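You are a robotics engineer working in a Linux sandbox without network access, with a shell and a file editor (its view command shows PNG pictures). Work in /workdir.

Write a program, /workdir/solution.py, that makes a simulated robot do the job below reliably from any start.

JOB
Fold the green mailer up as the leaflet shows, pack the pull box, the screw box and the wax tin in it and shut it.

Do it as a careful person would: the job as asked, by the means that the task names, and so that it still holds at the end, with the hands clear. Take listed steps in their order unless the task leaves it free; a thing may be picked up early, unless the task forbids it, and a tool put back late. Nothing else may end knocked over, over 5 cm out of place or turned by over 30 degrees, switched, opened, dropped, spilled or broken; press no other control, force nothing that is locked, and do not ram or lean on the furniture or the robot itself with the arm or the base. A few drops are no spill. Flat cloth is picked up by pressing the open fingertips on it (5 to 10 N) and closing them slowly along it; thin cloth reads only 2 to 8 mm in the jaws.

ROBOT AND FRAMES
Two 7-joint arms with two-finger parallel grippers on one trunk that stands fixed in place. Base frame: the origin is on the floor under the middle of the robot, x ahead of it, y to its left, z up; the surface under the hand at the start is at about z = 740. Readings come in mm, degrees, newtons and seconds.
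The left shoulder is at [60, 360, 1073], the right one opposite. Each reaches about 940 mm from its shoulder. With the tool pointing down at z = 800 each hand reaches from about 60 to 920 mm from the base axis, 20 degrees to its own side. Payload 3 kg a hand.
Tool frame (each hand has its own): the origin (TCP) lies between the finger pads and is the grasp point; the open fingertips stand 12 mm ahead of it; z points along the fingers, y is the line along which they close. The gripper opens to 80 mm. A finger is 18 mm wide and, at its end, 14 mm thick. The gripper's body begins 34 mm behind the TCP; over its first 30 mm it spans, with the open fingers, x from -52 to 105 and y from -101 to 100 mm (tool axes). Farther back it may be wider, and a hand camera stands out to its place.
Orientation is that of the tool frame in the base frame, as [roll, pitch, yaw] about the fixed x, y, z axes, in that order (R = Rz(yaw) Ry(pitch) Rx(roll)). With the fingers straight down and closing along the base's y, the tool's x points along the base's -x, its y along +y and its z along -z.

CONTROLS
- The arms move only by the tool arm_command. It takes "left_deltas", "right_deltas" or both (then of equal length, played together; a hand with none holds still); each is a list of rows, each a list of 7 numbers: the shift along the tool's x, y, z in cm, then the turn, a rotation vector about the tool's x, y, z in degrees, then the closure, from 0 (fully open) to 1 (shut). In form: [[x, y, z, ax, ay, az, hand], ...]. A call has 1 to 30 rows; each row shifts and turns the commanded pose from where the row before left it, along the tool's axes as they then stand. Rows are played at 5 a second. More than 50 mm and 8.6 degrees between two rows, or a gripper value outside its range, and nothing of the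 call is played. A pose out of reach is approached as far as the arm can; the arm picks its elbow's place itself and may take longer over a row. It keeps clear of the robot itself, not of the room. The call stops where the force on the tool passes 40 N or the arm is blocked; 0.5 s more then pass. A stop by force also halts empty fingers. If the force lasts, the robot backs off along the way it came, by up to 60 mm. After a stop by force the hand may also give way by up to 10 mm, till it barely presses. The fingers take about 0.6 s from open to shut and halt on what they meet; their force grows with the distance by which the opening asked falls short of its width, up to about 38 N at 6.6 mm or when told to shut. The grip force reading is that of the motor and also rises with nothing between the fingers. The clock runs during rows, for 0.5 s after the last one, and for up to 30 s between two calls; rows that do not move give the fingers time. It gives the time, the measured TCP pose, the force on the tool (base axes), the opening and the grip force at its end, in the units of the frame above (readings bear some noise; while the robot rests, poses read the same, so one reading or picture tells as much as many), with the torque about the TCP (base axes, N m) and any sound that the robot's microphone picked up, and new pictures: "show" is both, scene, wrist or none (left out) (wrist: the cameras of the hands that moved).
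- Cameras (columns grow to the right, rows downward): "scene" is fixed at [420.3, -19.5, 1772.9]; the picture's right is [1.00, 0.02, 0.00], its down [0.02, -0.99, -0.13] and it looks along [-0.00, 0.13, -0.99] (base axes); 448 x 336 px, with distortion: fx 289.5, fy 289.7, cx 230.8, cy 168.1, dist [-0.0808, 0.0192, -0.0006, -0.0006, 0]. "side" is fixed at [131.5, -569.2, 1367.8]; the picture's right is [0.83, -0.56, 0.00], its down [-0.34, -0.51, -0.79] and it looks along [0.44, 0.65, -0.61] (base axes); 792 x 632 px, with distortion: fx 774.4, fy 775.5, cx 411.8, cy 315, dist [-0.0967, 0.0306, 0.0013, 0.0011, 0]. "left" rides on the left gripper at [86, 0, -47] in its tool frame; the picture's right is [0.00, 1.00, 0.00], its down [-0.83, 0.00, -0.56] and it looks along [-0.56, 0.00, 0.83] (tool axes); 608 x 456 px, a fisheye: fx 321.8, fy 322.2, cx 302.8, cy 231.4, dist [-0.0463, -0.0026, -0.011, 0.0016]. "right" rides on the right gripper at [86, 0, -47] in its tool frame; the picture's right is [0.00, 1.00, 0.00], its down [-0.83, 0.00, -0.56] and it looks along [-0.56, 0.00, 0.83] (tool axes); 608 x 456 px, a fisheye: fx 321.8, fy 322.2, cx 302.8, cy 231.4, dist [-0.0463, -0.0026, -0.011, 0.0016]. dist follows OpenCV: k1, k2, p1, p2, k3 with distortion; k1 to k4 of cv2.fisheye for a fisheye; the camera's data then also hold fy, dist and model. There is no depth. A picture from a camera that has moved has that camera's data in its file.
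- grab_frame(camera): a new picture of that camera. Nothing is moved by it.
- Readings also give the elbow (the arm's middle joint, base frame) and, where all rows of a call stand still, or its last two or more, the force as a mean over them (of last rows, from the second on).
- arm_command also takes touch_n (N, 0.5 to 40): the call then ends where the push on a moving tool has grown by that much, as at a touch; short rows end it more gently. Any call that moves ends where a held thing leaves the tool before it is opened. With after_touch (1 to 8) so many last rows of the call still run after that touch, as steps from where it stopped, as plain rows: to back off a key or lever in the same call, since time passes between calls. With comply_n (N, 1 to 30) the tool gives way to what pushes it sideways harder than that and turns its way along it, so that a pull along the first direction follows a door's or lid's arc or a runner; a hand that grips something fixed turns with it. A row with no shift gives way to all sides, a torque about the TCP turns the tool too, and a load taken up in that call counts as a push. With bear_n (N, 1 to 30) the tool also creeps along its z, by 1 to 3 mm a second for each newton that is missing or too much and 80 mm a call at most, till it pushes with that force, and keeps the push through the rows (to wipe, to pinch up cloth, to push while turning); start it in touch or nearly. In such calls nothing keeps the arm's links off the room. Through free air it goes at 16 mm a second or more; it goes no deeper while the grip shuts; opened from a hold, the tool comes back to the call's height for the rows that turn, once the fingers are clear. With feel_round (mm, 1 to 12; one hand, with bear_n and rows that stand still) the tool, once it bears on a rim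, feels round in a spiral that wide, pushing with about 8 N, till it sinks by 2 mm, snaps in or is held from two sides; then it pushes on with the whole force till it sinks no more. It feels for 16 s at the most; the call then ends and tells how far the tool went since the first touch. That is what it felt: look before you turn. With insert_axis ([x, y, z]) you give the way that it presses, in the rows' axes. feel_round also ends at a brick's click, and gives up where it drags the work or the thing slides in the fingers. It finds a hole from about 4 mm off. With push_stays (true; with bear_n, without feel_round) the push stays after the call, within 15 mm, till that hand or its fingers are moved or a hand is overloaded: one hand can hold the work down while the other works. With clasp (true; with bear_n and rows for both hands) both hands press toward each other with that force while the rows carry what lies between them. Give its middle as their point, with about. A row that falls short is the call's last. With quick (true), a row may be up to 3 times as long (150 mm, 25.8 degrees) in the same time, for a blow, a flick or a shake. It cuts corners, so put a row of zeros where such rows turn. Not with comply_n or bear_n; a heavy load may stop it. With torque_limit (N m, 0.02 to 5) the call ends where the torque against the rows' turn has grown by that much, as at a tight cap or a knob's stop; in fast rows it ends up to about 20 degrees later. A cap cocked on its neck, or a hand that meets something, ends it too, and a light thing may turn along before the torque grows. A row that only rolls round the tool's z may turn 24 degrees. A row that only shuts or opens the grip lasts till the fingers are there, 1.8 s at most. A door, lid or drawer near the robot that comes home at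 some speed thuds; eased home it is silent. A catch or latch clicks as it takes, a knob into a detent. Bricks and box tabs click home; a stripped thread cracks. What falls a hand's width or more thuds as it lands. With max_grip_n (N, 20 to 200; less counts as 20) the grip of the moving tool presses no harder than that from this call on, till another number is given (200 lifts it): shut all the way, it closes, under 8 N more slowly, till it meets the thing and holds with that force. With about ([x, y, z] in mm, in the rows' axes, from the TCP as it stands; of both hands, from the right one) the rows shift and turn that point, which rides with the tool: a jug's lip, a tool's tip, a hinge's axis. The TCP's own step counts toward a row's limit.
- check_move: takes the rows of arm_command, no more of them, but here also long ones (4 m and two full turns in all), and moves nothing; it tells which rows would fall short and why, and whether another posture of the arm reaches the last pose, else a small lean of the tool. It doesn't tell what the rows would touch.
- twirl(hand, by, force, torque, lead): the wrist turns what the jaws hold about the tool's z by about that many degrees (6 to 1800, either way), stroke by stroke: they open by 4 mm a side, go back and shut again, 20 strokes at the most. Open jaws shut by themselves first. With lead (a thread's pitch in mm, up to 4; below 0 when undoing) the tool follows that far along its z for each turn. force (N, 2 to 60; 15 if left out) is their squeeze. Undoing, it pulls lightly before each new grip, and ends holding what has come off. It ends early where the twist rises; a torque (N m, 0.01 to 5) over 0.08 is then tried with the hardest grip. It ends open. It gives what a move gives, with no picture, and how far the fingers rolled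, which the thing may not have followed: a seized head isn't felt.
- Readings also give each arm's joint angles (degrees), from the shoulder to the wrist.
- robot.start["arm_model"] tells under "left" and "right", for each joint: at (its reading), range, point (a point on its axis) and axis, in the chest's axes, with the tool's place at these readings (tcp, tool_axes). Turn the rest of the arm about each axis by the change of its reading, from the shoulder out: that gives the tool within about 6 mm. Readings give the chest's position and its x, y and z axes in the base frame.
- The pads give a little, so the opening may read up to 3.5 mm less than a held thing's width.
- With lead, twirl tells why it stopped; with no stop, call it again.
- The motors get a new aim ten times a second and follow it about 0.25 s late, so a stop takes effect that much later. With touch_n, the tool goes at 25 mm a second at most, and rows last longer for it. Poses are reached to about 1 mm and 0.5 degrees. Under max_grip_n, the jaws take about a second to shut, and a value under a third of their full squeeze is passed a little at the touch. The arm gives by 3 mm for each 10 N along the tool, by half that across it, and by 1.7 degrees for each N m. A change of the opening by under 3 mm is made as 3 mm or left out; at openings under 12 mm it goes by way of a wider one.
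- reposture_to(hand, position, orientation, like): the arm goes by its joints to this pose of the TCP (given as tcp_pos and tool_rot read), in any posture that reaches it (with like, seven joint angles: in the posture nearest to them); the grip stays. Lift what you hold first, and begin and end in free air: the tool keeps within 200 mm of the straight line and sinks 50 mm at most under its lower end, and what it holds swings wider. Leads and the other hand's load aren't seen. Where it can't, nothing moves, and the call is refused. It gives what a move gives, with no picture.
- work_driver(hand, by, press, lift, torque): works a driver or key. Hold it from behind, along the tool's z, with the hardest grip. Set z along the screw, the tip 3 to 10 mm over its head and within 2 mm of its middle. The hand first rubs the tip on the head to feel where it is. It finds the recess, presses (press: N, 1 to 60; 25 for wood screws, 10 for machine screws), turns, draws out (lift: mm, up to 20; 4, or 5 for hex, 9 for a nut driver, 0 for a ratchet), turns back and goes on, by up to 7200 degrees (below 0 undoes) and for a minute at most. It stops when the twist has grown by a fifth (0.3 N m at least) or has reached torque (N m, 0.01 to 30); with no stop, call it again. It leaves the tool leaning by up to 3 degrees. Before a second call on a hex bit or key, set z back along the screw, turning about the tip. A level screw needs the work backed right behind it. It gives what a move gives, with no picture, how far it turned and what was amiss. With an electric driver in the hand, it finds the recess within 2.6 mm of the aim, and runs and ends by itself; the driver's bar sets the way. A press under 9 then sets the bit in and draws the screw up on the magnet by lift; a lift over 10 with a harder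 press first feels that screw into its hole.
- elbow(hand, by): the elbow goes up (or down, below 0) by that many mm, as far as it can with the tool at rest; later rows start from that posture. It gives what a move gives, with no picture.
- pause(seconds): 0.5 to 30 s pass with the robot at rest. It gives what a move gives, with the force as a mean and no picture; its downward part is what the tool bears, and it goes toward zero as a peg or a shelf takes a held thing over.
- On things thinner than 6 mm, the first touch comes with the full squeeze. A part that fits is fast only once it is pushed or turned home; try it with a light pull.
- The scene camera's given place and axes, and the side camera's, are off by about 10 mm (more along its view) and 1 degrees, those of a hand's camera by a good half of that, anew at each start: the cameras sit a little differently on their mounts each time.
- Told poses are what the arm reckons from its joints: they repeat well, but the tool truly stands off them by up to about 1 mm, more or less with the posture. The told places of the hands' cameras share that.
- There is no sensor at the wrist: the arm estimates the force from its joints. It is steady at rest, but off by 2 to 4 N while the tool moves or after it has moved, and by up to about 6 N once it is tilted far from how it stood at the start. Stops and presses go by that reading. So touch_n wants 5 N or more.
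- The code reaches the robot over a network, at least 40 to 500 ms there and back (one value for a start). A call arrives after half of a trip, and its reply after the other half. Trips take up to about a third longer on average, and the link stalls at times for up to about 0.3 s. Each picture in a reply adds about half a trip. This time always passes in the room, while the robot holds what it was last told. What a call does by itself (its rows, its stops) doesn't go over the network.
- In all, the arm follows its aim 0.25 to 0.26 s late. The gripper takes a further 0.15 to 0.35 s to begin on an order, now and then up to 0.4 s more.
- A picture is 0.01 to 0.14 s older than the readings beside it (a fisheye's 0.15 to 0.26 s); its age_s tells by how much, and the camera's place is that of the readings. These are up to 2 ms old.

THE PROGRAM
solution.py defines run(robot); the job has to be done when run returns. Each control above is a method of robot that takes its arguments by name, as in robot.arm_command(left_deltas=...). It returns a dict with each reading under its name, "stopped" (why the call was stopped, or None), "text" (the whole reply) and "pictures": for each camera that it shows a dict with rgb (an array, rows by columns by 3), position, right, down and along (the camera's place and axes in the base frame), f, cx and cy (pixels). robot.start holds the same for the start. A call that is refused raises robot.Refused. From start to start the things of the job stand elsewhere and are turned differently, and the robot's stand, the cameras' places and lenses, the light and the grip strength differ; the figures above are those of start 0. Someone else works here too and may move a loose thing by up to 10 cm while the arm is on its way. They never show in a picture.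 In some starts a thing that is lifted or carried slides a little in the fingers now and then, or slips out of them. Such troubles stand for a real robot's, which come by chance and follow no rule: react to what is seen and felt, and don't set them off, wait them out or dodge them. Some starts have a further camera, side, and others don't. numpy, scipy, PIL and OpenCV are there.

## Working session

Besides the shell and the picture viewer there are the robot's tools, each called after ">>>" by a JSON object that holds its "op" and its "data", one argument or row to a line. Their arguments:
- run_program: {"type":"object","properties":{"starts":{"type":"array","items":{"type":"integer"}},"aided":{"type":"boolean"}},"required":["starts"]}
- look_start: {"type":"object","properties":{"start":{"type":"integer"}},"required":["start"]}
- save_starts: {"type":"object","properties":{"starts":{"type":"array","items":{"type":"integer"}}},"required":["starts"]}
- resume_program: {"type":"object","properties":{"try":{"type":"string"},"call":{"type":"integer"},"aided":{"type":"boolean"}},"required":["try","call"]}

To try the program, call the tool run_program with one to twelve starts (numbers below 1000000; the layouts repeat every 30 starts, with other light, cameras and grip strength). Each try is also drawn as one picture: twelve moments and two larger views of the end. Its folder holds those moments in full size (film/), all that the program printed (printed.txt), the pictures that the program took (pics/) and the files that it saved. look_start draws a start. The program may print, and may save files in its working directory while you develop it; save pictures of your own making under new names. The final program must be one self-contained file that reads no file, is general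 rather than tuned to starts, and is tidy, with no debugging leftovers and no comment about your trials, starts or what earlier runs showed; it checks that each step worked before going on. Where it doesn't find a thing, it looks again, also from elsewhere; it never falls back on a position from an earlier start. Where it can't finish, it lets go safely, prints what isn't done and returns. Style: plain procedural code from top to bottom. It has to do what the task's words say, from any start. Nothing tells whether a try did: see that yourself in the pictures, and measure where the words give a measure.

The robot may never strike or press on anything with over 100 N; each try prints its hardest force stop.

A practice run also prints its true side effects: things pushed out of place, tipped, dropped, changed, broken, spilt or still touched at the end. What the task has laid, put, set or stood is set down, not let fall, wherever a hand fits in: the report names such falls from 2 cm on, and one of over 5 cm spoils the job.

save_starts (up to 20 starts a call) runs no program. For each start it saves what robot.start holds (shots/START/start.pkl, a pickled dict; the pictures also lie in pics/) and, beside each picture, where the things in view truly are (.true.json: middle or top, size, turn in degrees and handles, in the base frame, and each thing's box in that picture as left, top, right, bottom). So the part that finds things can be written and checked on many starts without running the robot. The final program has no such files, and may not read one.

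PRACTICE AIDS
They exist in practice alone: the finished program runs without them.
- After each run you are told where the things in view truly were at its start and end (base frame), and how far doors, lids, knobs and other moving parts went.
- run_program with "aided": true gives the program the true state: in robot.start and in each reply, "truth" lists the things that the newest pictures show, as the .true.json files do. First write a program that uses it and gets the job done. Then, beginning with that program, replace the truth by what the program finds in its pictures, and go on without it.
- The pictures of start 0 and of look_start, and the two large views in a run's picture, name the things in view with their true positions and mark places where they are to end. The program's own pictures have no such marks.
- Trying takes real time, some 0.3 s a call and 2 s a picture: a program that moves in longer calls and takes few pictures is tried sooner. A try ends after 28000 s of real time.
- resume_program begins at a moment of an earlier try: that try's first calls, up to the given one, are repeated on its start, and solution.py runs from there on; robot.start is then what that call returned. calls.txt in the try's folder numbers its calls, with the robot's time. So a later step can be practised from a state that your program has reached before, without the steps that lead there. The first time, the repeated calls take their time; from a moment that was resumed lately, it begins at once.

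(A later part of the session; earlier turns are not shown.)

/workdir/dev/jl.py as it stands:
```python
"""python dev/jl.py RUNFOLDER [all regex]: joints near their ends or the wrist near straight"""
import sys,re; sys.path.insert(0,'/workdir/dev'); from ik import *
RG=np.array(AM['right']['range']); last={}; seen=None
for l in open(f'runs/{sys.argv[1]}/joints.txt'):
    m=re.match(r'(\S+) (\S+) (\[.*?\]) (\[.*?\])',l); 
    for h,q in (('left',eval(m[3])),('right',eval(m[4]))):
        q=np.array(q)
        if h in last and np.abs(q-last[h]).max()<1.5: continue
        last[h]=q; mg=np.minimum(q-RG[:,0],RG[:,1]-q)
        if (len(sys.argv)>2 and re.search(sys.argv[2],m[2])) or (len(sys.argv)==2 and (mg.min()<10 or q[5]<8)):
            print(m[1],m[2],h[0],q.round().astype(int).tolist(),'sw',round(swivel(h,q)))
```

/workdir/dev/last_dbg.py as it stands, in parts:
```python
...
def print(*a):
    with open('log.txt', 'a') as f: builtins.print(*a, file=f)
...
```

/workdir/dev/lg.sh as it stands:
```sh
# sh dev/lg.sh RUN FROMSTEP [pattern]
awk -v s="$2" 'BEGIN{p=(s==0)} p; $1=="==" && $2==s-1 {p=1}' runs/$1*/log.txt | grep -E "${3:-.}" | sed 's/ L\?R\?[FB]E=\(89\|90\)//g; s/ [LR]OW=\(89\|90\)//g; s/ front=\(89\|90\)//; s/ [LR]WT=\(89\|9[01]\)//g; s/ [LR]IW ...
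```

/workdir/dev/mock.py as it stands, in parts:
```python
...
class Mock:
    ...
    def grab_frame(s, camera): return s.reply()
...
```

>>> {"op": "run_program", "data": {
  "starts": [63,69,68,72],
  "aided": true
}}

```text
start 63: the program ran to its end; ended at 400 s after 193 calls; force stops 0; side effects: none; picture: runs/074_start63/film.png
truly, at the start (base frame, mm): green mailer middle [380.0, 25.0, 741.0], turned -63.0 degrees; pull box middle [516.0, 303.0, 753.0], turned 109.0 degrees; green mailer inside top [384.0, 27.0, 743.0], turned -63.0 degrees; screw box middle [409.0, -283.0, 748.0], turned -119.0 degrees; wax tin middle [553.0, -294.0, 749.0], turned -89.0 degrees; green mailer lid middle [533.0, 101.0, 741.0], turned to -0.0 degrees (shut 90.0, open 0.0); green mailer left lid wing middle [487.0, 194.0, 741.0], turned to 0.0 degrees (shut 90.0, open 0.0); green mailer back wall middle [457.0, 63.0, 741.0], turned to -0.0 degrees (shut 90.0, open 0.0); green mailer tuck flap middle [605.0, 137.0, 741.0], turned to -0.0 degrees (shut 90.0, open 0.0); green mailer left back ear middle [405.0, 165.0, 741.0], turned to 0.0 degrees (shut 90.0, open 0.0); green mailer right lid wing middle [580.0, 9.0, 741.0], turned to 0.0 degrees (shut 90.0, open 0.0); green mailer right inner wall middle [464.0, -144.0, 741.0], turned to 0.0 degrees (shut 90.0, open 0.0); green mailer right back ear middle [507.0, -40.0, 741.0], turned to 0.0 degrees (shut 90.0, open 0.0); green mailer left outer wall middle [325.0, 135.0, 741.0], turned to -0.0 degrees (shut 90.0, open 0.0); green mailer left wall top middle [310.0, 164.0, 741.0], turned to 0.0 degrees (shut 90.0, open 0.0); green mailer right wall top middle [450.0, -115.0, 741.0], turned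 to 0.0 degrees (shut 90.0, open 0.0)
truly, at the end (base frame, mm): green mailer middle [451.0, 0.0, 742.0], turned -89.0 degrees; pull box middle [520.0, 439.0, 753.0], turned -180.0 degrees; green mailer inside top [455.0, 0.0, 743.0], turned -89.0 degrees; screw box middle [440.0, -440.0, 748.0], turned -90.0 degrees; wax tin middle [560.0, -440.0, 749.0], turned -89.0 degrees; green mailer left lid wing middle [545.0, 105.0, 849.0], turned to 0.2 degrees (shut 90.0, open 0.0); green mailer right lid wing middle [549.0, -103.0, 849.0], turned to 0.2 degrees (shut 90.0, open 0.0); green mailer tuck flap middle [574.0, 2.0, 924.0], turned to 1.0 degrees (shut 90.0, open 0.0); green mailer lid middle [547.0, 1.0, 848.0], turned to 0.1 degrees (shut 90.0, open 0.0); green mailer right front ear middle [386.0, -114.0, 770.0], turned to -23.0 degrees (shut 90.0, open 0.0); green mailer left front ear middle [383.0, 111.0, 770.0], turned to -23.0 degrees (shut 90.0, open 0.0); green mailer left back ear middle [515.0, 115.0, 768.0], turned to 0.1 degrees (shut 90.0, open 0.0); green mailer right back ear middle [519.0, -114.0, 768.0], turned to -0.0 degrees (shut 90.0, open 0.0); green mailer right wall top middle [453.0, -156.0, 742.0], turned to -0.0 degrees (shut 90.0, open 0.0); green mailer right inner wall middle [454.0, -189.0, 742.0], turned to -0.0 degrees (shut 90.0, open 0.0); green mailer left wall top middle [448.0, 155.0, 742.0], turned to 0.3 degrees (shut 90.0, open 0.0)
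truly, parts that move: green mailer lid turns from 90 (shut) to 0 (open) degrees: -0 at the start, -0 to 8.1 on the way, 0.1 at the end; green mailer left lid wing turns from 90 (shut) to 0 (open) degrees: 0 at the start, 0 to 0.3 on the way, 0.2 at the end; green mailer back wall turns from 90 (shut) to 0 (open) degrees: -0 at the start, -0 to 137.9 on the way, 69.6 at the end; green mailer tuck flap turns from 90 (shut) to 0 (open) degrees: -0 at the start, -0 to 1.1 on the way, 1 at the end; green mailer left back ear turns from 90 (shut) to 0 (open) degrees: 0 at the start, 0 to 0.2 on the way, 0.1 at the end; green mailer right lid wing turns from 90 (shut) to 0 (open) degrees: 0 at the start, 0 to 0.2 on the way, 0.2 at the end; green mailer right inner wall turns from 90 (shut) to 0 (open) degrees: 0 at the start, 0 to 0 on the way, -0 at the end; green mailer right back ear turns from 90 (shut) to 0 (open) degrees: 0 at the start, -0.6 to 0.2 on the way, -0 at the end
Could not clear the space round it: the fingers missed the screw box
ok

start 69: the program ran to its end; ended at 352 s after 157 calls; force stops 0; side effects: none; picture: runs/074_start69/film.png
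truly, at the start (base frame, mm): green mailer middle [381.0, 79.0, 741.0], turned -118.0 degrees; pull box middle [496.0, 419.0, 753.0], turned -63.0 degrees; green mailer inside top [385.0, 77.0, 743.0], turned -118.0 degrees; screw box middle [425.0, -209.0, 748.0], turned -102.0 degrees; wax tin middle [503.0, -251.0, 749.0], turned -99.0 degrees; green mailer tuck flap middle [603.0, -39.0, 741.0], turned to -0.0 degrees (shut 90.0, open 0.0); green mailer right lid wing middle [484.0, -93.0, 741.0], turned to 0.0 degrees (shut 90.0, open 0.0); mailer leaflet middle [820.0, -5.0, 873.0], turned -93.0 degrees; green mailer lid middle [532.0, -1.0, 741.0], turned to -0.0 degrees (shut 90.0, open 0.0); green mailer left inner wall middle [470.0, 245.0, 741.0], turned to 0.0 degrees (shut 90.0, open 0.0); green mailer left wall top middle [454.0, 217.0, 741.0], turned to 0.0 degrees (shut 90.0, open 0.0); green mailer right back ear middle [402.0, -62.0, 741.0], turned to 0.0 degrees (shut 90.0, open 0.0); green mailer left back ear middle [510.0, 141.0, 741.0], turned to 0.0 degrees (shut 90.0, open 0.0); green mailer left outer wall middle [439.0, 188.0, 741.0], turned to -0.0 degrees (shut 90.0, open 0.0); green mailer back wall middle [458.0, 39.0, 741.0], turned to -0.0 degrees (shut 90.0, open 0.0); green mailer left lid wing middle [581.0, 90.0, 741.0], turned to 0.0 degrees (shut 90.0, open 0.0)
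truly, at the end (base frame, mm): green mailer middle [470.0, -1.0, 742.0], turned -89.0 degrees; pull box middle [496.0, 419.0, 753.0], turned -63.0 degrees; green mailer inside top [474.0, -1.0, 743.0], turned -89.0 degrees; screw box middle [620.0, -440.0, 748.0], turned -90.0 degrees; wax tin middle [499.0, -440.0, 749.0], turned -99.0 degrees; green mailer left lid wing middle [563.0, 105.0, 850.0], turned to 0.3 degrees (shut 90.0, open 0.0); green mailer right lid wing middle [568.0, -102.0, 850.0], turned to 0.2 degrees (shut 90.0, open 0.0); green mailer tuck flap middle [592.0, 2.0, 925.0], turned to 0.8 degrees (shut 90.0, open 0.0); green mailer lid middle [565.0, 1.0, 849.0], turned to 0.1 degrees (shut 90.0, open 0.0); green mailer right front ear middle [406.0, -115.0, 770.0], turned to -24.3 degrees (shut 90.0, open 0.0); green mailer left front ear middle [401.0, 110.0, 770.0], turned to -24.3 degrees (shut 90.0, open 0.0); green mailer left back ear middle [534.0, 116.0, 768.0], turned to -0.1 degrees (shut 90.0, open 0.0); green mailer right back ear middle [539.0, -114.0, 768.0], turned to 0.1 degrees (shut 90.0, open 0.0); green mailer right wall top middle [474.0, -157.0, 742.0], turned to -0.0 degrees (shut 90.0, open 0.0); green mailer right inner wall middle [475.0, -189.0, 742.0], turned to -0.0 degrees (shut 90.0, open 0.0); green mailer left inner wall middle [466.0, 187.0, 742.0], turned to -0.0 degrees (shut 90.0, open 0.0)
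truly, parts that move: green mailer tuck flap turns from 90 (shut) to 0 (open) degrees: -0 at the start, -0 to 0.9 on the way, 0.8 at the end; green mailer right lid wing turns from 90 (shut) to 0 (open) degrees: 0 at the start, 0 to 0.2 on the way, 0.2 at the end; green mailer lid turns from 90 (shut) to 0 (open) degrees: -0 at the start, -0 to 8.3 on the way, 0.1 at the end; green mailer left inner wall turns from 90 (shut) to 0 (open) degrees: 0 at the start, 0 to 0 on the way, -0 at the end; green mailer left wall top turns from 90 (shut) to 0 (open) degrees: 0 at the start, 0 to 0.3 on the way, 0.3 at the end; green mailer right back ear turns from 90 (shut) to 0 (open) degrees: 0 at the start, -0.5 to 0.3 on the way, 0.1 at the end; green mailer left back ear turns from 90 (shut) to 0 (open) degrees: 0 at the start, -0.1 to 0.1 on the way, -0.1 at the end; green mailer left outer wall turns from 90 (shut) to 0 (open) degrees: -0 at the start, -0 to 1.8 on the way, -0 at the end
ok

start 68: the program ran to its end; ended at 368 s after 176 calls; force stops 0; side effects: none; picture: runs/074_start68/film.png
truly, at the start (base frame, mm): green mailer middle [382.0, -23.0, 741.0], turned -127.0 degrees; pull box middle [504.0, 282.0, 753.0], turned -158.0 degrees; green mailer inside top [385.0, -25.0, 743.0], turned -127.0 degrees; screw box middle [437.0, -303.0, 748.0], turned -69.0 degrees; wax tin middle [553.0, -327.0, 749.0], turned -75.0 degrees; green mailer left inner wall middle [494.0, 128.0, 741.0], turned to 0.0 degrees (shut 90.0, open 0.0); green mailer left back ear middle [518.0, 19.0, 741.0], turned to 0.0 degrees (shut 90.0, open 0.0); green mailer left wall top middle [475.0, 103.0, 741.0], turned to 0.0 degrees (shut 90.0, open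 0.0); green mailer left outer wall middle [455.0, 76.0, 741.0], turned to -0.0 degrees (shut 90.0, open 0.0); green mailer left lid wing middle [581.0, -41.0, 741.0], turned to 0.0 degrees (shut 90.0, open 0.0); green mailer right lid wing middle [458.0, -208.0, 741.0], turned to 0.0 degrees (shut 90.0, open 0.0); green mailer left front ear middle [382.0, 120.0, 741.0], turned to -0.0 degrees (shut 90.0, open 0.0); mailer leaflet middle [833.0, -71.0, 873.0], turned -92.0 degrees; green mailer back wall middle [451.0, -74.0, 741.0], turned to -0.0 degrees (shut 90.0, open 0.0); green mailer right back ear middle [382.0, -165.0, 741.0], turned to 0.0 degrees (shut 90.0, open 0.0); green mailer tuck flap middle [584.0, -172.0, 741.0], turned to -0.0 degrees (shut 90.0, open 0.0)
truly, at the end (base frame, mm): green mailer middle [455.0, -1.0, 742.0], turned -89.0 degrees; pull box middle [498.0, 440.0, 753.0], turned 180.0 degrees; green mailer inside top [459.0, -1.0, 743.0], turned -89.0 degrees; screw box middle [439.0, -440.0, 748.0], turned -90.0 degrees; wax tin middle [559.0, -440.0, 749.0], turned -75.0 degrees; green mailer left lid wing middle [550.0, 104.0, 849.0], turned to 0.3 degrees (shut 90.0, open 0.0); green mailer right lid wing middle [553.0, -103.0, 849.0], turned to 0.2 degrees (shut 90.0, open 0.0); green mailer tuck flap middle [579.0, 1.0, 924.0], turned to 1.0 degrees (shut 90.0, open 0.0); green mailer lid middle [551.0, 0.0, 848.0], turned to 0.0 degrees (shut 90.0, open 0.0); green mailer right front ear middle [390.0, -115.0, 770.0], turned to -24.0 degrees (shut 90.0, open 0.0); green mailer left front ear middle [387.0, 111.0, 770.0], turned to -24.0 degrees (shut 90.0, open 0.0); green mailer left back ear middle [520.0, 115.0, 768.0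], turned to 0.1 degrees (shut 90.0, open 0.0); green mailer right back ear middle [523.0, -115.0, 768.0], turned to 0.1 degrees (shut 90.0, open 0.0); green mailer right wall top middle [457.0, -157.0, 742.0], turned to -0.0 degrees (shut 90.0, open 0.0); green mailer right inner wall middle [458.0, -189.0, 742.0], turned to -0.0 degrees (shut 90.0, open 0.0); green mailer left inner wall middle [452.0, 187.0, 742.0], turned to -0.0 degrees (shut 90.0, open 0.0)
truly, parts that move: green mailer left inner wall turns from 90 (shut) to 0 (open) degrees: 0 at the start, 0 to 0 on the way, -0 at the end; green mailer left back ear turns from 90 (shut) to 0 (open) degrees: 0 at the start, 0 to 0.1 on the way, 0.1 at the end; green mailer left wall top turns from 90 (shut) to 0 (open) degrees: 0 at the start, 0 to 0.4 on the way, 0.4 at the end; green mailer left outer wall turns from 90 (shut) to 0 (open) degrees: -0 at the start, -0 to 1.9 on the way, -0 at the end; green mailer left lid wing turns from 90 (shut) to 0 (open) degrees: 0 at the start, 0 to 0.3 on the way, 0.3 at the end; green mailer right lid wing turns from 90 (shut) to 0 (open) degrees: 0 at the start, 0 to 0.2 on the way, 0.2 at the end; green mailer left front ear turns from 90 (shut) to 0 (open) degrees: -0 at the start, -45.3 to -0 on the way, -24 at the end; green mailer back wall turns from 90 (shut) to 0 (open) degrees: -0 at the start, -0 to 137.6 on the way, 69.4 at the end
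ok

start 72: the program ran to its end; ended at 405 s after 174 calls; force stops 0; side effects: none; picture: runs/074_start72/film.png
truly, at the start (base frame, mm): green mailer middle [399.0, 92.0, 741.0], turned -86.0 degrees; pull box middle [524.0, 343.0, 753.0], turned -174.0 degrees; green mailer inside top [403.0, 92.0, 743.0], turned -86.0 degrees; screw box middle [439.0, -258.0, 748.0], turned -104.0 degrees; wax tin middle [547.0, -245.0, 749.0], turned -64.0 degrees; green mailer left back ear middle [476.0, 212.0, 741.0], turned to 0.0 degrees (shut 90.0, open 0.0); green mailer left lid wing middle [563.0, 207.0, 741.0], turned to 0.0 degrees (shut 90.0, open 0.0); green mailer left outer wall middle [391.0, 215.0, 741.0], turned to -0.0 degrees (shut 90.0, open 0.0); green mailer left wall top middle [389.0, 247.0, 741.0], turned to 0.0 degrees (shut 90.0, open 0.0); green mailer left inner wall middle [386.0, 280.0, 741.0], turned to 0.0 degrees (shut 90.0, open 0.0); green mailer back wall middle [485.0, 98.0, 741.0], turned to -0.0 degrees (shut 90.0, open 0.0); green mailer lid middle [569.0, 103.0, 741.0], turned to -0.0 degrees (shut 90.0, open 0.0); green mailer left front ear middle [307.0, 201.0, 741.0], turned to -0.0 degrees (shut 90.0, open 0.0); green mailer tuck flap middle [649.0, 108.0, 741.0], turned to -0.0 degrees (shut 90.0, open 0.0); green mailer front wall middle [313.0, 86.0, 741.0], turned to 0.0 degrees (shut 90.0, open 0.0); green mailer right lid wing middle [576.0, 0.0, 741.0], turned to 0.0 degrees (shut 90.0, open 0.0)
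truly, at the end (base frame, mm): green mailer middle [469.0, 0.0, 741.0], turned -89.0 degrees; pull box middle [520.0, 440.0, 753.0], turned -180.0 degrees; green mailer inside top [473.0, 0.0, 743.0], turned -89.0 degrees; screw box middle [439.0, -459.0, 748.0], turned -90.0 degrees; wax tin middle [540.0, -439.0, 749.0], turned -64.0 degrees; green mailer left lid wing middle [561.0, 106.0, 850.0], turned to 0.3 degrees (shut 90.0, open 0.0); green mailer right lid wing middle [566.0, -102.0, 850.0], turned to 0.2 degrees (shut 90.0, open 0.0); green mailer tuck flap middle [589.0, 3.0, 926.0], turned to 1.0 degrees (shut 90.0, open 0.0); green mailer lid middle [563.0, 2.0, 849.0], turned to 0.2 degrees (shut 90.0, open 0.0); green mailer right front ear middle [405.0, -114.0, 770.0], turned to -23.6 degrees (shut 90.0, open 0.0); green mailer left front ear middle [401.0, 112.0, 770.0], turned to -23.6 degrees (shut 90.0, open 0.0); green mailer left back ear middle [533.0, 116.0, 768.0], turned to 0.3 degrees (shut 90.0, open 0.0); green mailer right back ear middle [538.0, -113.0, 768.0], turned to -0.1 degrees (shut 90.0, open 0.0); green mailer left wall top middle [466.0, 156.0, 742.0], turned to 0.3 degrees (shut 90.0, open 0.0); green mailer right wall top middle [473.0, -156.0, 742.0], turned to 0.0 degrees (shut 90.0, open 0.0); green mailer left inner wall middle [465.0, 188.0, 742.0], turned to -0.0 degrees (shut 90.0, open 0.0)
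truly, parts that move: green mailer left back ear turns from 90 (shut) to 0 (open) degrees: 0 at the start, 0 to 0.3 on the way, 0.3 at the end; green mailer left lid wing turns from 90 (shut) to 0 (open) degrees: 0 at the start, 0 to 0.4 on the way, 0.3 at the end; green mailer left outer wall turns from 90 (shut) to 0 (open) degrees: -0 at the start, -0.2 to 2.7 on the way, 0 at the end; green mailer left wall top turns from 90 (shut) to 0 (open) degrees: 0 at the start, 0 to 0.3 on the way, 0.3 at the end; green mailer left inner wall turns from 90 (shut) to 0 (open) degrees: 0 at the start, 0 to 0 on the way, -0 at the end; green mailer back wall turns from 90 (shut) to 0 (open) degrees: -0 at the start, -0 to 137.8 on the way, 70.7 at the end; green mailer lid turns from 90 (shut) to 0 (open) degrees: -0 at the start, -0 to 8.2 on the way, 0.2 at the end; green mailer left front ear turns from 90 (shut) to 0 (open) degrees: -0 at the start, -44.7 to -0 on the way, -23.6 at the end
ok
```

```bash
cd /workdir; cat > solution.py <<'E'
from PIL import Image
def run(robot):
    print(robot.start['text'])
    for cam in ('side', 'scene', 'right'):
        try:
            r = robot.grab_frame(camera=cam); Image.fromarray(r['pictures'][cam]['rgb']).save(f'now_{cam}.png')
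        except robot.Refused as e: print(e)
E
sh dev/lg.sh 074_start63 3 "bend_back_wall" | tail -30; python dev/jl.py 074_start63 "bend_back|carry_to|front" | tail -50; for s in 69 68 72; do echo; echo $s; awk '$4=="pause"{printf "%s@%s ",$1,$2}' runs/073_start$s/calls.txt | cut -c1-500; done
```

```text
  261 bend_back_wall:866 r(-37.8,-61.8,135.9) w2.5 F3 (423,0,791,0,t46) front=8 back=40
  264 bend_back_wall:866 r(-37.9,-61.9,135.8) w2.5 F2 (424,0,791,0,t46) front=8 back=40
  265 bend_back_wall:866 r(-37.9,-61.9,135.8) w2.5 F2 (424,0,791,0,t46) front=8 back=40
  268 bend_back_wall:867 l(186.0,46.5,24.9) w55.4 F2 r(-37.9,-62.2,136.0) w2.5 F3 (424,-1,791,0,t46) front=8 back=39 lid=6
  270 bend_back_wall:868 l(185.6,46.1,17.0) w55.4 F13 r(-37.7,-62.2,135.8) w2.5 F2 (424,0,791,0,t46) front=7 back=38 lid=8
  273 bend_back_wall:869 l(186.2,46.3,17.0) w55.4 F13 r(91.3,-62.6,167.6) w2.5 F10 (466,-1,798,0,t94) front=8 back=94
  275 bend_back_wall:870 l(185.5,46.7,29.5) w55.4 F2 r(91.9,-62.2,167.8) w2.5 F8 (467,-1,798,0,t94) front=7 back=94
  278 bend_back_wall:871 r(92.1,-62.2,167.7) w2.5 F7 (467,-1,798,0,t94) front=7 back=94
  279 bend_back_wall:875 r(114.6,-62.0,163.5) w2.5 F5 (474,0,797,0,t102) front=8 back=102
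  280 bend_back_wall:875 r(128.3,-62.1,159.6) w2.5 F11 (479,0,796,0,t107) front=8 back=106
  281 bend_back_wall:875 r(140.8,-61.3,151.6) w2.5 F6 (479,0,793,0,t115) front=5 back=115
  282 bend_back_wall:875 r(151.7,-62.1,139.8) w2.5 F2 (478,0,789,0,t124) back=124
  283 bend_back_wall:875 r(161.3,-62.2,131.7) w2.5 F2 (482,0,785,0,t130) front=-4 back=130
  284 bend_back_wall:875 r(169.8,-61.9,123.9) w2.5 F4 (485,0,782,0,t136) front=-7 back=135
  285 bend_back_wall:875 r(178.6,-62.4,117.3) w2.7 F7 (489,-1,780,0,t141) front=-10 back=138 lid=3 ROW=-2
  305 bend_back_wall:876 r(178.8,-62.4,117.1) w2.7 F7 (489,0,781,0,t141) front=-10 back=138 lid=3 ROW=-2
  309 bend_back_wall:877 r(-37.7,-61.9,142.7) w2.5 F3 (414,0,790,0,t58) front=-2 back=69
  314 bend_back_wall:879 r(-86.3,-61.9,44.3) w2.7 F13 (424,0,741,0,t0) front=52 back=69
  319 bend_back_wall:881 r(-83.9,-61.6,46.8) w2.5 F8 (448,0,741,0,t0) front=56 back=70
  321 bend_back_wall:883 r(-83.7,-61.9,46.9) w43.5 F4 (448,0,741,0,t0) front=42 back=70
  324 bend_back_wall:884 r(-114.3,-61.7,144.9) w43.5 F2 (448,0,741,0,t0) front=42 back=70
199.4 take_front_edge:840 l [-11, 14, 28, 114, 6, 94, 18] sw 7
206.1 take_front_edge:841 r [-78, 68, 126, 167, -53, 76, 1] sw 58
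210.1 take_front_edge:842 l [12, 54, 27, 88, 2, 78, 36] sw 21
214.2 take_front_edge:843 l [12, 57, 27, 87, 0, 76, 35] sw 23
216.7 lift_front_edge:799 r [-31, 52, 63, 146, -89, 45, 16] sw 47
219.6 lift_front_edge:800 r [-30, 53, 61, 144, -89, 45, 15] sw 47
222.7 lift_front_edge:805 r [-30, 53, 61, 143, -88, 45, 13] sw 47
229.3 lift_front_edge:806 r [-42, 47, 77, 145, -73, 50, 2] sw 46
232.8 lift_front_edge:806 r [-46, 47, 83, 143, -67, 53, -3] sw 46
243.6 lift_front_edge:808 r [-37, 47, 72, 150, -81, 46, 12] sw 45
250.3 fork_front_edge:818 r [-37, 24, 85, 156, -108, 52, 48] sw 24
251.8 fork_front_edge:818 r [-42, 23, 90, 155, -107, 51, 45] sw 23
252.6 fork_front_edge:819 r [-44, 26, 87, 153, -101, 46, 36] sw 26
255.9 take_front_edge:849 l [12, 55, 27, 87, 0, 77, 36] sw 22
258.6 take_front_edge:850 l [-10, 18, 26, 111, 4, 92, 17] sw 8
259.7 carry_to:833 r [-45, 25, 92, 156, -99, 48, 39] sw 25
260.6 bend_back_wall:866 l [-10, 17, 26, 110, 4, 95, 17] sw 7
263.6 bend_back_wall:866 l [55, -5, -46, 140, 52, 50, 61] sw 4
267.8 bend_back_wall:867 l [53, 44, -30, 114, 96, 53, 42] sw -21
272.7 bend_back_wall:869 r [-40, 53, 80, 123, -49, 68, -23] sw 52
277.9 bend_back_wall:871 l [45, -13, -56, 142, 36, 59, 58] sw 12
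278.9 bend_back_wall:875 r [-35, 57, 76, 113, -43, 75, -28] sw 55
279.8 bend_back_wall:875 r [-32, 59, 74, 107, -40, 80, -31] sw 56
280.9 bend_back_wall:875 r [-28, 62, 72, 100, -38, 85, -34] sw 57
282.0 bend_back_wall:875 r [-25, 65, 69, 93, -35, 90, -36] sw 58
282.9 bend_back_wall:875 r [-23, 68, 69, 90, -36, 91, -37] sw 59
283.7 bend_back_wall:875 r [-21, 69, 68, 86, -36, 93, -38] sw 60
284.6 bend_back_wall:875 r [-20, 70, 67, 83, -36, 94, -40] sw 60
309.4 bend_back_wall:877 r [-48, 22, 95, 156, -96, 44, 38] sw 21
310.6 carry_to:833 r [-44, 21, 88, 152, -98, 42, 36] sw 21
313.5 bend_back_wall:879 r [-16, 36, 62, 152, -116, 56, 54] sw 32
314.6 carry_to:833 r [-17, 36, 61, 150, -117, 54, 51] sw 32
318.6 bend_back_wall:881 r [-18, 35, 60, 149, -114, 50, 48] sw 31
323.9 bend_back_wall:884 r [-55, 17, 104, 158, -90, 39, 36] sw 17
341.6 bend_front_wall:900 l [19, -8, 7, 138, 5, 57, 24] sw -1
343.9 bend_front_wall:901 l [24, 27, 8, 135, 0, 24, 31] sw 4
346.4 bend_front_wall:902 l [24, 28, 8, 135, 0, 23, 31] sw 4
349.6 bend_front_wall:903 r [18, -38, 40, 169, 1, 25, 54] sw -25
353.5 bend_front_wall:904 r [-70, -40, 130, 156, -14, -15, 84] sw -33
356.2 bend_front_wall:905 r [-79, -35, 128, 151, -18, -11, 77] sw -29
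359.0 bend_front_wall:906 r [-86, -39, 132, 147, -19, -14, 77] sw -30
383.5 bend_front_wall:908 r [-53, -33, 120, 162, -9, -9, 83] sw -30
385.1 bend_front_wall:909 r [8, -29, 53, 169, -4, 15, 64] sw -23
389.1 bend_front_wall:911 l [18, -9, 7, 142, 5, 54, 22] sw -1

69
7@13.3 12@18.6 17@24.2 21@30.2 27@42.7 31@48.5 38@68.3 48@84.1 54@93.4 64@110.5 70@120.2 83@146.8 97@189.9 121@258.0 125@267.9 136@291.3 141@296.1 146@302.0 149@304.6 154@314.6 159@320.2 164@325.5 167@328.0 

68
7@11.6 12@16.7 17@22.9 21@28.8 27@39.2 31@45.0 39@65.4 49@80.2 55@88.3 65@102.8 71@112.4 75@117.8 83@133.0 88@140.2 98@156.6 104@167.8 118@196.3 132@238.2 156@303.3 169@336.7 180@358.2 192@379.2 203@420.6 213@440.4 221@449.7 225@456.5 231@489.3 238@530.5 267@603.4 275@612.8 279@616.9 285@649.6 292@690.8 319@755.9 327@765.1 334@800.3 345@821.4 353@830.6 360@865.7 371@886.5 386@931.0 398@952.0 405@960.8 417@985.2 422@992.5 427@999.4 435@1012.7 440@1019.8 446@1029.1 459@1052.3 464@1059.7 471@1068.8

72
7@13.6 12@18.9 17@24.5 21@31.1 27@44.4 31@50.8 38@71.6 48@89.1 54@99.2 64@116.8 70@127.5 80@143.6 87@156.9 100@185.3 112@215.6 123@240.7 137@284.7 161@354.5 174@389.3 185@432.1 195@453.3 203@464.4 207@469.4 213@503.3 220@545.8 249@625.1 257@636.2 261@640.8 267@674.2 274@716.8 301@787.9 309@798.7 316@835.5 327@858.5 335@869.7 342@906.4 353@929.0 368@976.3 380@999.5 387@1009.9 399@1036.7 404@1044.2 409@1051.6 417@1064.9 422@1073.1 428@1083.4 441@1109.3 446@1117.0 453@1127.0 466@1152.8 471@1160.1 4
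```

>>> {"op": "resume_program", "data": {
  "try": "073_start63",
  "call": 141
}}

```text
start 63: the program ran to its end; ended at 285 s after 3 calls; force stops 1, the hardest at 40 N; side effects: mailer front is still touched; picture: runs/075_start63/film.png
truly, at the start (base frame, mm): green mailer middle [380.0, 25.0, 741.0], turned -63.0 degrees; pull box middle [516.0, 303.0, 753.0], turned 109.0 degrees; green mailer inside top [384.0, 27.0, 743.0], turned -63.0 degrees; screw box middle [409.0, -283.0, 748.0], turned -119.0 degrees; wax tin middle [553.0, -294.0, 749.0], turned -89.0 degrees; green mailer lid middle [533.0, 101.0, 741.0], turned to -0.0 degrees (shut 90.0, open 0.0); green mailer left lid wing middle [487.0, 194.0, 741.0], turned to 0.0 degrees (shut 90.0, open 0.0); green mailer back wall middle [457.0, 63.0, 741.0], turned to -0.0 degrees (shut 90.0, open 0.0); green mailer tuck flap middle [605.0, 137.0, 741.0], turned to -0.0 degrees (shut 90.0, open 0.0); green mailer left back ear middle [405.0, 165.0, 741.0], turned to 0.0 degrees (shut 90.0, open 0.0); green mailer right lid wing middle [580.0, 9.0, 741.0], turned to 0.0 degrees (shut 90.0, open 0.0); green mailer right inner wall middle [464.0, -144.0, 741.0], turned to 0.0 degrees (shut 90.0, open 0.0); green mailer right back ear middle [507.0, -40.0, 741.0], turned to 0.0 degrees (shut 90.0, open 0.0); green mailer left outer wall middle [325.0, 135.0, 741.0], turned to -0.0 degrees (shut 90.0, open 0.0); green mailer left wall top middle [310.0, 164.0, 741.0], turned to 0.0 degrees (shut 90.0, open 0.0); green mailer right wall top middle [450.0, -115.0, 741.0], turned to 0.0 degrees (shut 90.0, open 0.0)
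truly, at the end (base frame, mm): green mailer middle [424.0, 0.0, 742.0], turned -90.0 degrees; pull box middle [520.0, 439.0, 753.0], turned 179.0 degrees; green mailer inside top [428.0, 0.0, 743.0], turned -90.0 degrees; screw box middle [440.0, -440.0, 748.0], turned -90.0 degrees; wax tin middle [560.0, -439.0, 749.0], turned -89.0 degrees; green mailer right front ear middle [350.0, -115.0, 765.0], turned to 0.0 degrees (shut 90.0, open 0.0); green mailer front wall middle [350.0, 0.0, 766.0], turned to 51.3 degrees (shut 90.0, open 0.0); green mailer right outer wall middle [424.0, -123.0, 742.0], turned to 0.4 degrees (shut 90.0, open 0.0); green mailer right wall top middle [424.0, -156.0, 742.0], turned to 0.0 degrees (shut 90.0, open 0.0); green mailer right inner wall middle [424.0, -188.0, 743.0], turned to -0.0 degrees (shut 90.0, open 0.0); green mailer right back ear middle [491.0, -115.0, 768.0], turned to 0.1 degrees (shut 90.0, open 0.0); green mailer back wall middle [492.0, 0.0, 769.0], turned to 68.6 degrees (shut 90.0, open 0.0); green mailer left front ear middle [351.0, 115.0, 765.0], turned to 0.0 degrees (shut 90.0, open 0.0); green mailer right lid wing middle [523.0, -104.0, 848.0], turned to 0.2 degrees (shut 90.0, open 0.0); green mailer lid middle [523.0, 0.0, 847.0], turned to 0.4 degrees (shut 90.0, open 0.0); green mailer left outer wall middle [425.0, 123.0, 742.0], turned to 0.2 degrees (shut 90.0, open 0.0)
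truly, parts that move: green mailer lid turns from 90 (shut) to 0 (open) degrees: -0 at the start, -0 to 7.7 on the way, 0.4 at the end; green mailer left lid wing turns from 90 (shut) to 0 (open) degrees: 0 at the start, 0 to 0.2 on the way, 0.2 at the end; green mailer back wall turns from 90 (shut) to 0 (open) degrees: -0 at the start, -0 to 138.2 on the way, 68.6 at the end; green mailer tuck flap turns from 90 (shut) to 0 (open) degrees: -0 at the start, -0 to 0.8 on the way, 0.8 at the end; green mailer left back ear turns from 90 (shut) to 0 (open) degrees: 0 at the start, 0 to 0.3 on the way, 0.2 at the end; green mailer right lid wing turns from 90 (shut) to 0 (open) degrees: 0 at the start, 0 to 0.2 on the way, 0.2 at the end; green mailer right inner wall turns from 90 (shut) to 0 (open) degrees: 0 at the start, 0 to 0 on the way, -0 at the end; green mailer right back ear turns from 90 (shut) to 0 (open) degrees: 0 at the start, -0.7 to 0.2 on the way, 0.1 at the end
time_s: 283.3
left_tcp_pos: [497.3, 345.2, 999.0]
left_tool_rot: [-179.9, -42.1, -89.9]
left_force: [-0.9, 1.4, 0.8]
left_torque: [-0.04, -0.14, 0.0]
left_width: 56.0
left_grip_force: 0.2
left_joint angles: [45.0, -13.2, -56.2, 142.0, 36.3, 59.1, 57.5]
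left_elbow: [88.9, 428.0, 1391.0]
right_tcp_pos: [333.2, -61.7, 786.0]
right_tool_rot: [-143.9, 0.0, -90.0]
right_force: [-2.2, 0.4, 1.3]
right_torque: [0.08, -0.8, 0.01]
right_width: 2.5
right_grip_force: 44.9
right_joint angles: [-16.3, 35.5, 62.8, 152.7, -115.5, 56.3, 54.0]
right_elbow: [286.0, -350.0, 1308.1]
right joints allow a turn about the tool's z of: [90.0, -270.0]
chest position: [0.2, -0.2, 1073.0]
chest axes: [[1.0, 0.0, -0.0001], [0.0, 1.0, 0.0001], [0.0001, -0.0001, 1.0]]
stops so far: 1, the hardest at 40 N
stopped in row 11 (right hand): the force on the tool passed its limit at 40 N (the readings are from after the stop); the commanded pose is now the measured one
```

```bash
cd /workdir; ls runs/075_start63; grep -a "work" runs/074_start*/log.txt; python -c "
from PIL import Image
a=Image.open('runs/075_start63/now_side.png');b=Image.open('runs/075_start63/now_right.png')
im=Image.new('RGB',(a.width+b.width,a.height));im.paste(a,(0,0));im.paste(b,(a.width,0));im.save('view/a.png')"; for s in 69 68 72; do sh dev/lg.sh 074_start$s 3 "879|876|877|:90[0-2]|:843|:867|:868" | tail -30; done
```

```text
calls.txt
film
film.png
now_right.png
now_scene.png
now_side.png
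pics
printed.txt
solution.py
runs/074_start63/log.txt:{'work': np.int64(445), 'flat': np.int64(420), 'crease': np.int64(390), 'stand': np.int64(715)}
runs/074_start68/log.txt:{'work': 450, 'flat': np.int64(445), 'crease': np.int64(415), 'stand': np.int64(740)}
runs/074_start69/log.txt:{'work': 450, 'flat': np.int64(425), 'crease': np.int64(395), 'stand': np.int64(720)}
runs/074_start72/log.txt:{'work': 450, 'flat': np.int64(440), 'crease': np.int64(410), 'stand': np.int64(735)}
  163 take_front_edge:843 l(79.4,-15.6,17.2) w79.4 F18 (422,0,742,-1,t0) 
  217 bend_back_wall:867 l(185.7,46.7,25.4) w55.9 F2 r(-38.1,-61.9,136.5) w2.6 F3 (428,-1,791,0,t46) front=8 back=40 lid=6
  220 bend_back_wall:868 l(186.1,46.4,17.7) w56.2 F13 r(-37.7,-62.1,136.1) w2.6 F2 (428,-1,791,0,t46) front=7 back=38 lid=8
  255 bend_back_wall:876 r(178.9,-61.7,117.4) w2.6 F8 (494,0,780,0,t140) front=-9 back=138 lid=3 ROW=-2
  260 bend_back_wall:877 r(-37.6,-61.7,142.7) w2.4 F2 (418,-1,790,0,t58) front=-2 back=69
  264 bend_back_wall:879 r(-86.3,-62.2,44.8) w2.6 F6 (428,-1,741,0,t0) front=52 back=68
  295 bend_front_wall:901 l(11.2,97.6,22.8) w79.9 F1 (468,0,741,1,t0) front=42 back=70
  298 bend_front_wall:902 l(11.5,97.5,15.7) w79.9 F16 (468,0,741,1,t0) front=42 back=70
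  186 take_front_edge:843 l(79.8,-15.2,17.6) w79.7 F19 (442,0,742,-1,t0) 
  238 bend_back_wall:867 l(185.9,46.1,25.2) w56.0 F3 r(-37.5,-62.4,136.1) w2.7 F1 (449,-1,792,0,t46) front=8 back=39 lid=6
  240 bend_back_wall:868 l(186.2,46.1,17.7) w56.0 F15 r(-37.3,-62.5,135.8) w2.7 F3 (449,-1,791,0,t46) front=7 back=38 lid=9
  275 bend_back_wall:876 r(178.8,-62.3,117.2) w3.1 F10 (514,-1,780,0,t139) front=-7 back=138 lid=2 ROW=-2
  279 bend_back_wall:877 r(-37.7,-62.1,142.5) w2.7 F1 (438,-1,790,0,t58) front=-2 back=69
  283 bend_back_wall:879 r(-86.2,-62.6,44.0) w2.9 F2 (448,-1,742,0,t0) front=51 back=68
  313 bend_front_wall:901 l(10.7,98.3,23.2) w79.9 F1 (452,-1,741,0,t0) front=42 back=69
  316 bend_front_wall:902 l(11.6,97.4,15.9) w79.9 F21 (452,-1,741,0,t0) front=42 back=69
  208 take_front_edge:843 l(79.2,-16.0,17.6) w79.8 F16 (437,0,742,1,t0) 
  265 bend_back_wall:867 l(186.3,46.8,25.8) w55.9 F2 r(-38.5,-61.9,135.8) w2.7 F1 (443,1,791,0,t46) front=8 back=39 lid=6
  268 bend_back_wall:868 l(186.1,46.7,17.7) w56.0 F11 r(-38.1,-62.0,135.4) w2.7 F1 (443,1,791,0,t46) front=8 back=38 lid=8
  305 bend_back_wall:876 r(178.5,-62.3,117.3) w2.9 F10 (509,0,780,0,t140) front=-8 back=138 lid=2 ROW=-2
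  309 bend_back_wall:877 r(-37.8,-62.6,142.0) w2.5 F1 (434,0,790,0,t57) front=-2 back=69
  313 bend_back_wall:879 r(-86.1,-62.2,44.0) w2.8 F2 (444,0,742,0,t0) front=51 back=69
  346 bend_front_wall:901 l(11.3,96.9,23.0) w79.9 F2 (467,1,741,1,t0) front=42 back=71
  348 bend_front_wall:902 l(11.7,97.7,15.8) w79.9 F20 (467,0,741,1,t0) front=42 back=71
```

View /workdir/view/a.png

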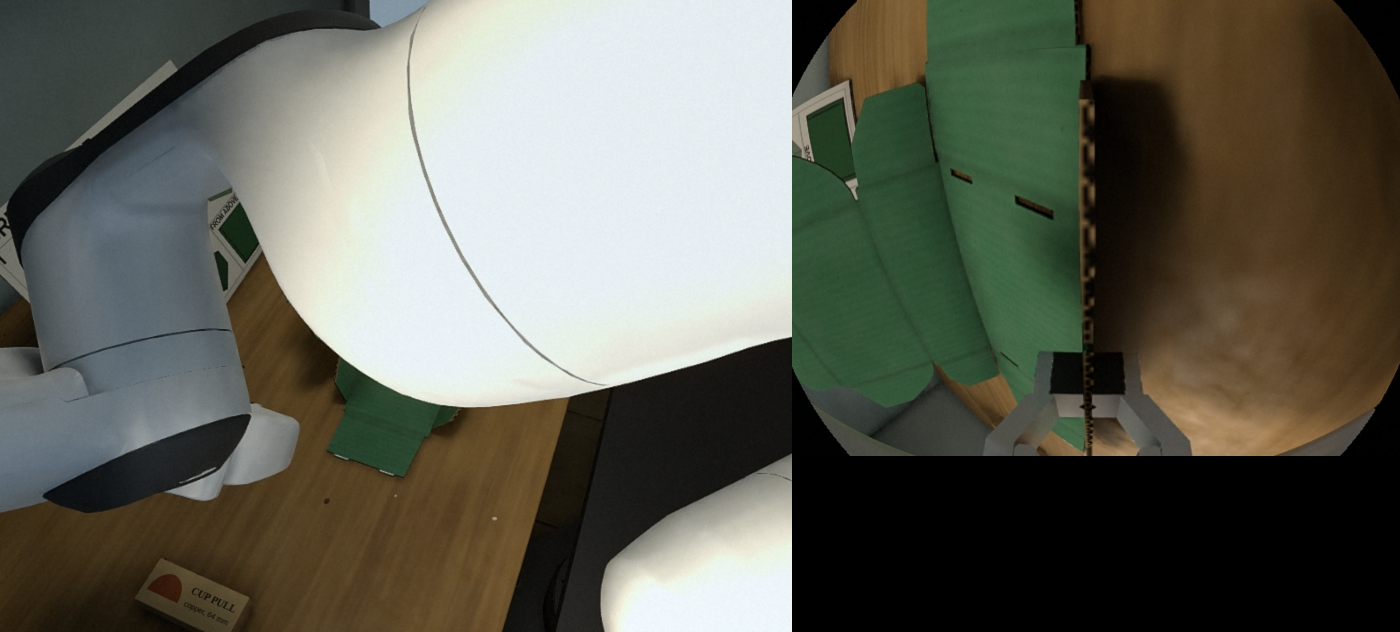

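```bash
cd /workdir; sed -n '168,182p' runs/073_start68/calls.txt | tr '\n' ';'; echo; sed -n '98,140p' runs/073_start72/calls.txt | tr '\n' ';'; echo; sed -n '110,126p' runs/073_start69/calls.txt | tr '\n' ';'; echo; grep -a -B8 -A3 "passed its" runs/069_start46/log.txt | cut -c1-260;  grep -a -B8 -A3 "passed its" runs/069_start59/log.txt | cut -c1-260; grep -a -l "passed its" runs/*/log.txt
```

```text
168 335.6 s arm_command;169 336.7 s pause;170 336.9 s grab_frame;171 337.1 s grab_frame;172 339.9 s reposture_to;173 342.1 s arm_command;174 344.5 s arm_command;175 347.7 s reposture_to;176 349.0 s arm_command;177 351.4 s arm_command;178 354.2 s arm_command;179 356.4 s arm_command;180 358.2 s pause;181 359.1 s arm_command;182 360.7 s arm_command;
98 182.4 s reposture_to;99 184.0 s arm_command;100 185.3 s pause;101 185.7 s grab_frame;102 186.1 s grab_frame;103 189.6 s reposture_to;104 196.0 s reposture_to;105 197.5 s arm_command;106 200.3 s arm_command;107 204.5 s arm_command;108 207.1 s arm_command;109 210.2 s arm_command;110 212.4 s arm_command;111 213.8 s arm_command;112 215.6 s pause;113 216.6 s arm_command;114 218.4 s arm_command;115 219.7 s arm_command;116 221.5 s arm_command;117 223.7 s arm_command;118 227.3 s reposture_to;119 229.6 s arm_command;120 235.7 s reposture_to;121 237.6 s reposture_to;122 239.4 s reposture_to;123 240.7 s pause;124 241.0 s grab_frame;125 241.5 s grab_frame;126 244.8 s reposture_to;127 250.6 s reposture_to;128 252.2 s arm_command;129 255.0 s arm_command;130 259.2 s arm_command;131 261.9 s arm_command;132 264.9 s arm_command;133 267.1 s arm_command;134 268.5 s arm_command;135 275.3 s arm_command;136 278.9 s arm_command;137 284.7 s pause;138 290.1 s arm_command;139 296.9 s arm_command;140 298.6 s arm_command;
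110 222.5 s arm_command;111 225.2 s arm_command;112 227.1 s arm_command;113 230.4 s arm_command;114 231.5 s arm_command;115 232.4 s arm_command;116 233.5 s arm_command;117 234.6 s arm_command;118 235.5 s arm_command;119 236.4 s arm_command;120 237.3 s arm_command;121 258.0 s pause;122 262.0 s arm_command;123 263.1 s arm_command;124 266.2 s arm_command;125 267.9 s pause;126 269.2 s arm_command;
  fit v19 q=1.02 (453.5,-2.7,-0.2) back=69 front=38 lid=0 flap=-0 | (453,-2,741,0,t0) 
== 3 326.1
  332 bend_front_wall:901 l(11.7,98.1,22.9) w80.0 F4 (453,-2,741,0,t0) front=40 back=70
  335 bend_front_wall:902 l(12.5,98.1,15.8) w80.0 F21 (453,-2,741,0,t0) front=40 back=70
  338 bend_front_wall:903 l(12.7,97.9,15.8) w80.0 F20 (453,-2,741,0,t0) front=40 back=70
  340 bend_front_wall:903 l(12.7,97.9,15.8) w80.0 F19 (453,-2,741,0,t0) front=40 back=70
  342 bend_front_wall:904 l(12.8,97.9,15.8) w80.0 F20 r(-109.2,-44.4,21.5) w49.9 F2 (453,-2,741,0,t0) front=40 back=70
  346 bend_front_wall:905 l(13.4,97.4,15.6) w80.0 F17 r(-45.6,-44.6,55.8) w50.2 F4 (455,-3,741,1,t0) front=116 back=70
  TEXT 348.0 stopped in row 9 (left hand): the force on the tool passed its limit at 40 N (the readings are from after the stop); the commanded pose is now the measured one
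  348 bend_front_wall:906 l(13.4,97.8,16.1) w80.0 F3 r(-27.1,-43.7,45.0) w49.9 F4 (459,-2,741,1,t0) front=136 back=70 LFE=-3 RFE=-3
Could not raise the front wall: stopped in row 9 (left hand): the force on the tool passed its limit at 40 N (the readings are from after the stop); the commanded pose is now the measured one ['run:1439', 'bend_front_wall:906', 'go:170', 'go_both:165', 'play:1
  350 withdraw:224 l(13.4,97.7,16.0) w80.0 F3 r(-27.2,-43.7,44.9) w49.9 F4 (459,-2,741,1,t0) front=136 back=70 LFE=-3 RFE=-3
  351 withdraw:236 l(13.4,97.7,16.0) w80.0 F3 r(-27.2,-43.7,44.9) w50.2 F4 (459,-2,741,1,t0) front=136 back=70 LFE=-3 RFE=-3
  TEXT astray 350.8 left 6.9 F3
  262 bend_back_wall:874 r(128.1,-61.0,161.1) w2.5 F11 (509,0,796,0,t106) front=8 back=106
  263 bend_back_wall:874 r(142.0,-61.5,155.1) w2.5 F13 (513,-1,794,0,t111) front=8 back=111
  TEXT astray 263.1 right 8.6 F13
  264 bend_back_wall:874 r(149.5,-62.6,134.6) w2.5 F7 (501,-2,786,0,t129) front=-3 back=128
  265 bend_back_wall:874 r(158.7,-63.2,126.3) w2.5 F9 (505,-2,782,0,t135) front=-7 back=134
  266 bend_back_wall:874 r(167.0,-62.6,119.7) w2.8 F10 (508,-2,781,0,t139) front=-9 back=137 lid=2
  267 bend_back_wall:874 r(176.0,-62.8,113.6) w3.1 F13 (512,-2,781,0,t144) front=-11 back=139 lid=6 ROW=-3
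  288 bend_back_wall:875 r(176.0,-63.0,113.3) w3.1 F11 (511,-2,781,0,t145) front=-10 back=139 lid=6 ROW=-3
  TEXT 291.6 stopped in row 15 (right hand): the force on the tool passed its limit at 40 N (the readings are from after the stop); the commanded pose is now the measured one
  292 bend_back_wall:876 r(13.9,-60.7,165.6) w2.5 F1 (462,-1,797,0,t76) back=76
Could not raise the back wall: stopped in row 15 (right hand): the force on the tool passed its limit at 40 N (the readings are from after the stop); the commanded pose is now the measured one ['run:1439', 'bend_back_wall:876', 'go:170', 'go_both:165', 'play:1
  293 withdraw:224 r(15.0,-60.8,166.1) w2.5 F0 (463,-1,798,-1,t76) back=76
  294 withdraw:236 r(15.0,-60.8,166.1) w2.5 F0 (463,-1,798,0,t76) back=76
  296 withdraw:236 r(15.0,-60.8,166.1) w2.5 F1 (463,-1,798,0,t76) back=75
runs/042_start0/log.txt
runs/049_start14/log.txt
runs/059_start15/log.txt
runs/060_start10/log.txt
runs/060_start15/log.txt
runs/060_start19/log.txt
runs/060_start26/log.txt
runs/060_start28/log.txt
runs/060_start3/log.txt
runs/062_start25/log.txt
runs/069_start46/log.txt
runs/069_start59/log.txt
```

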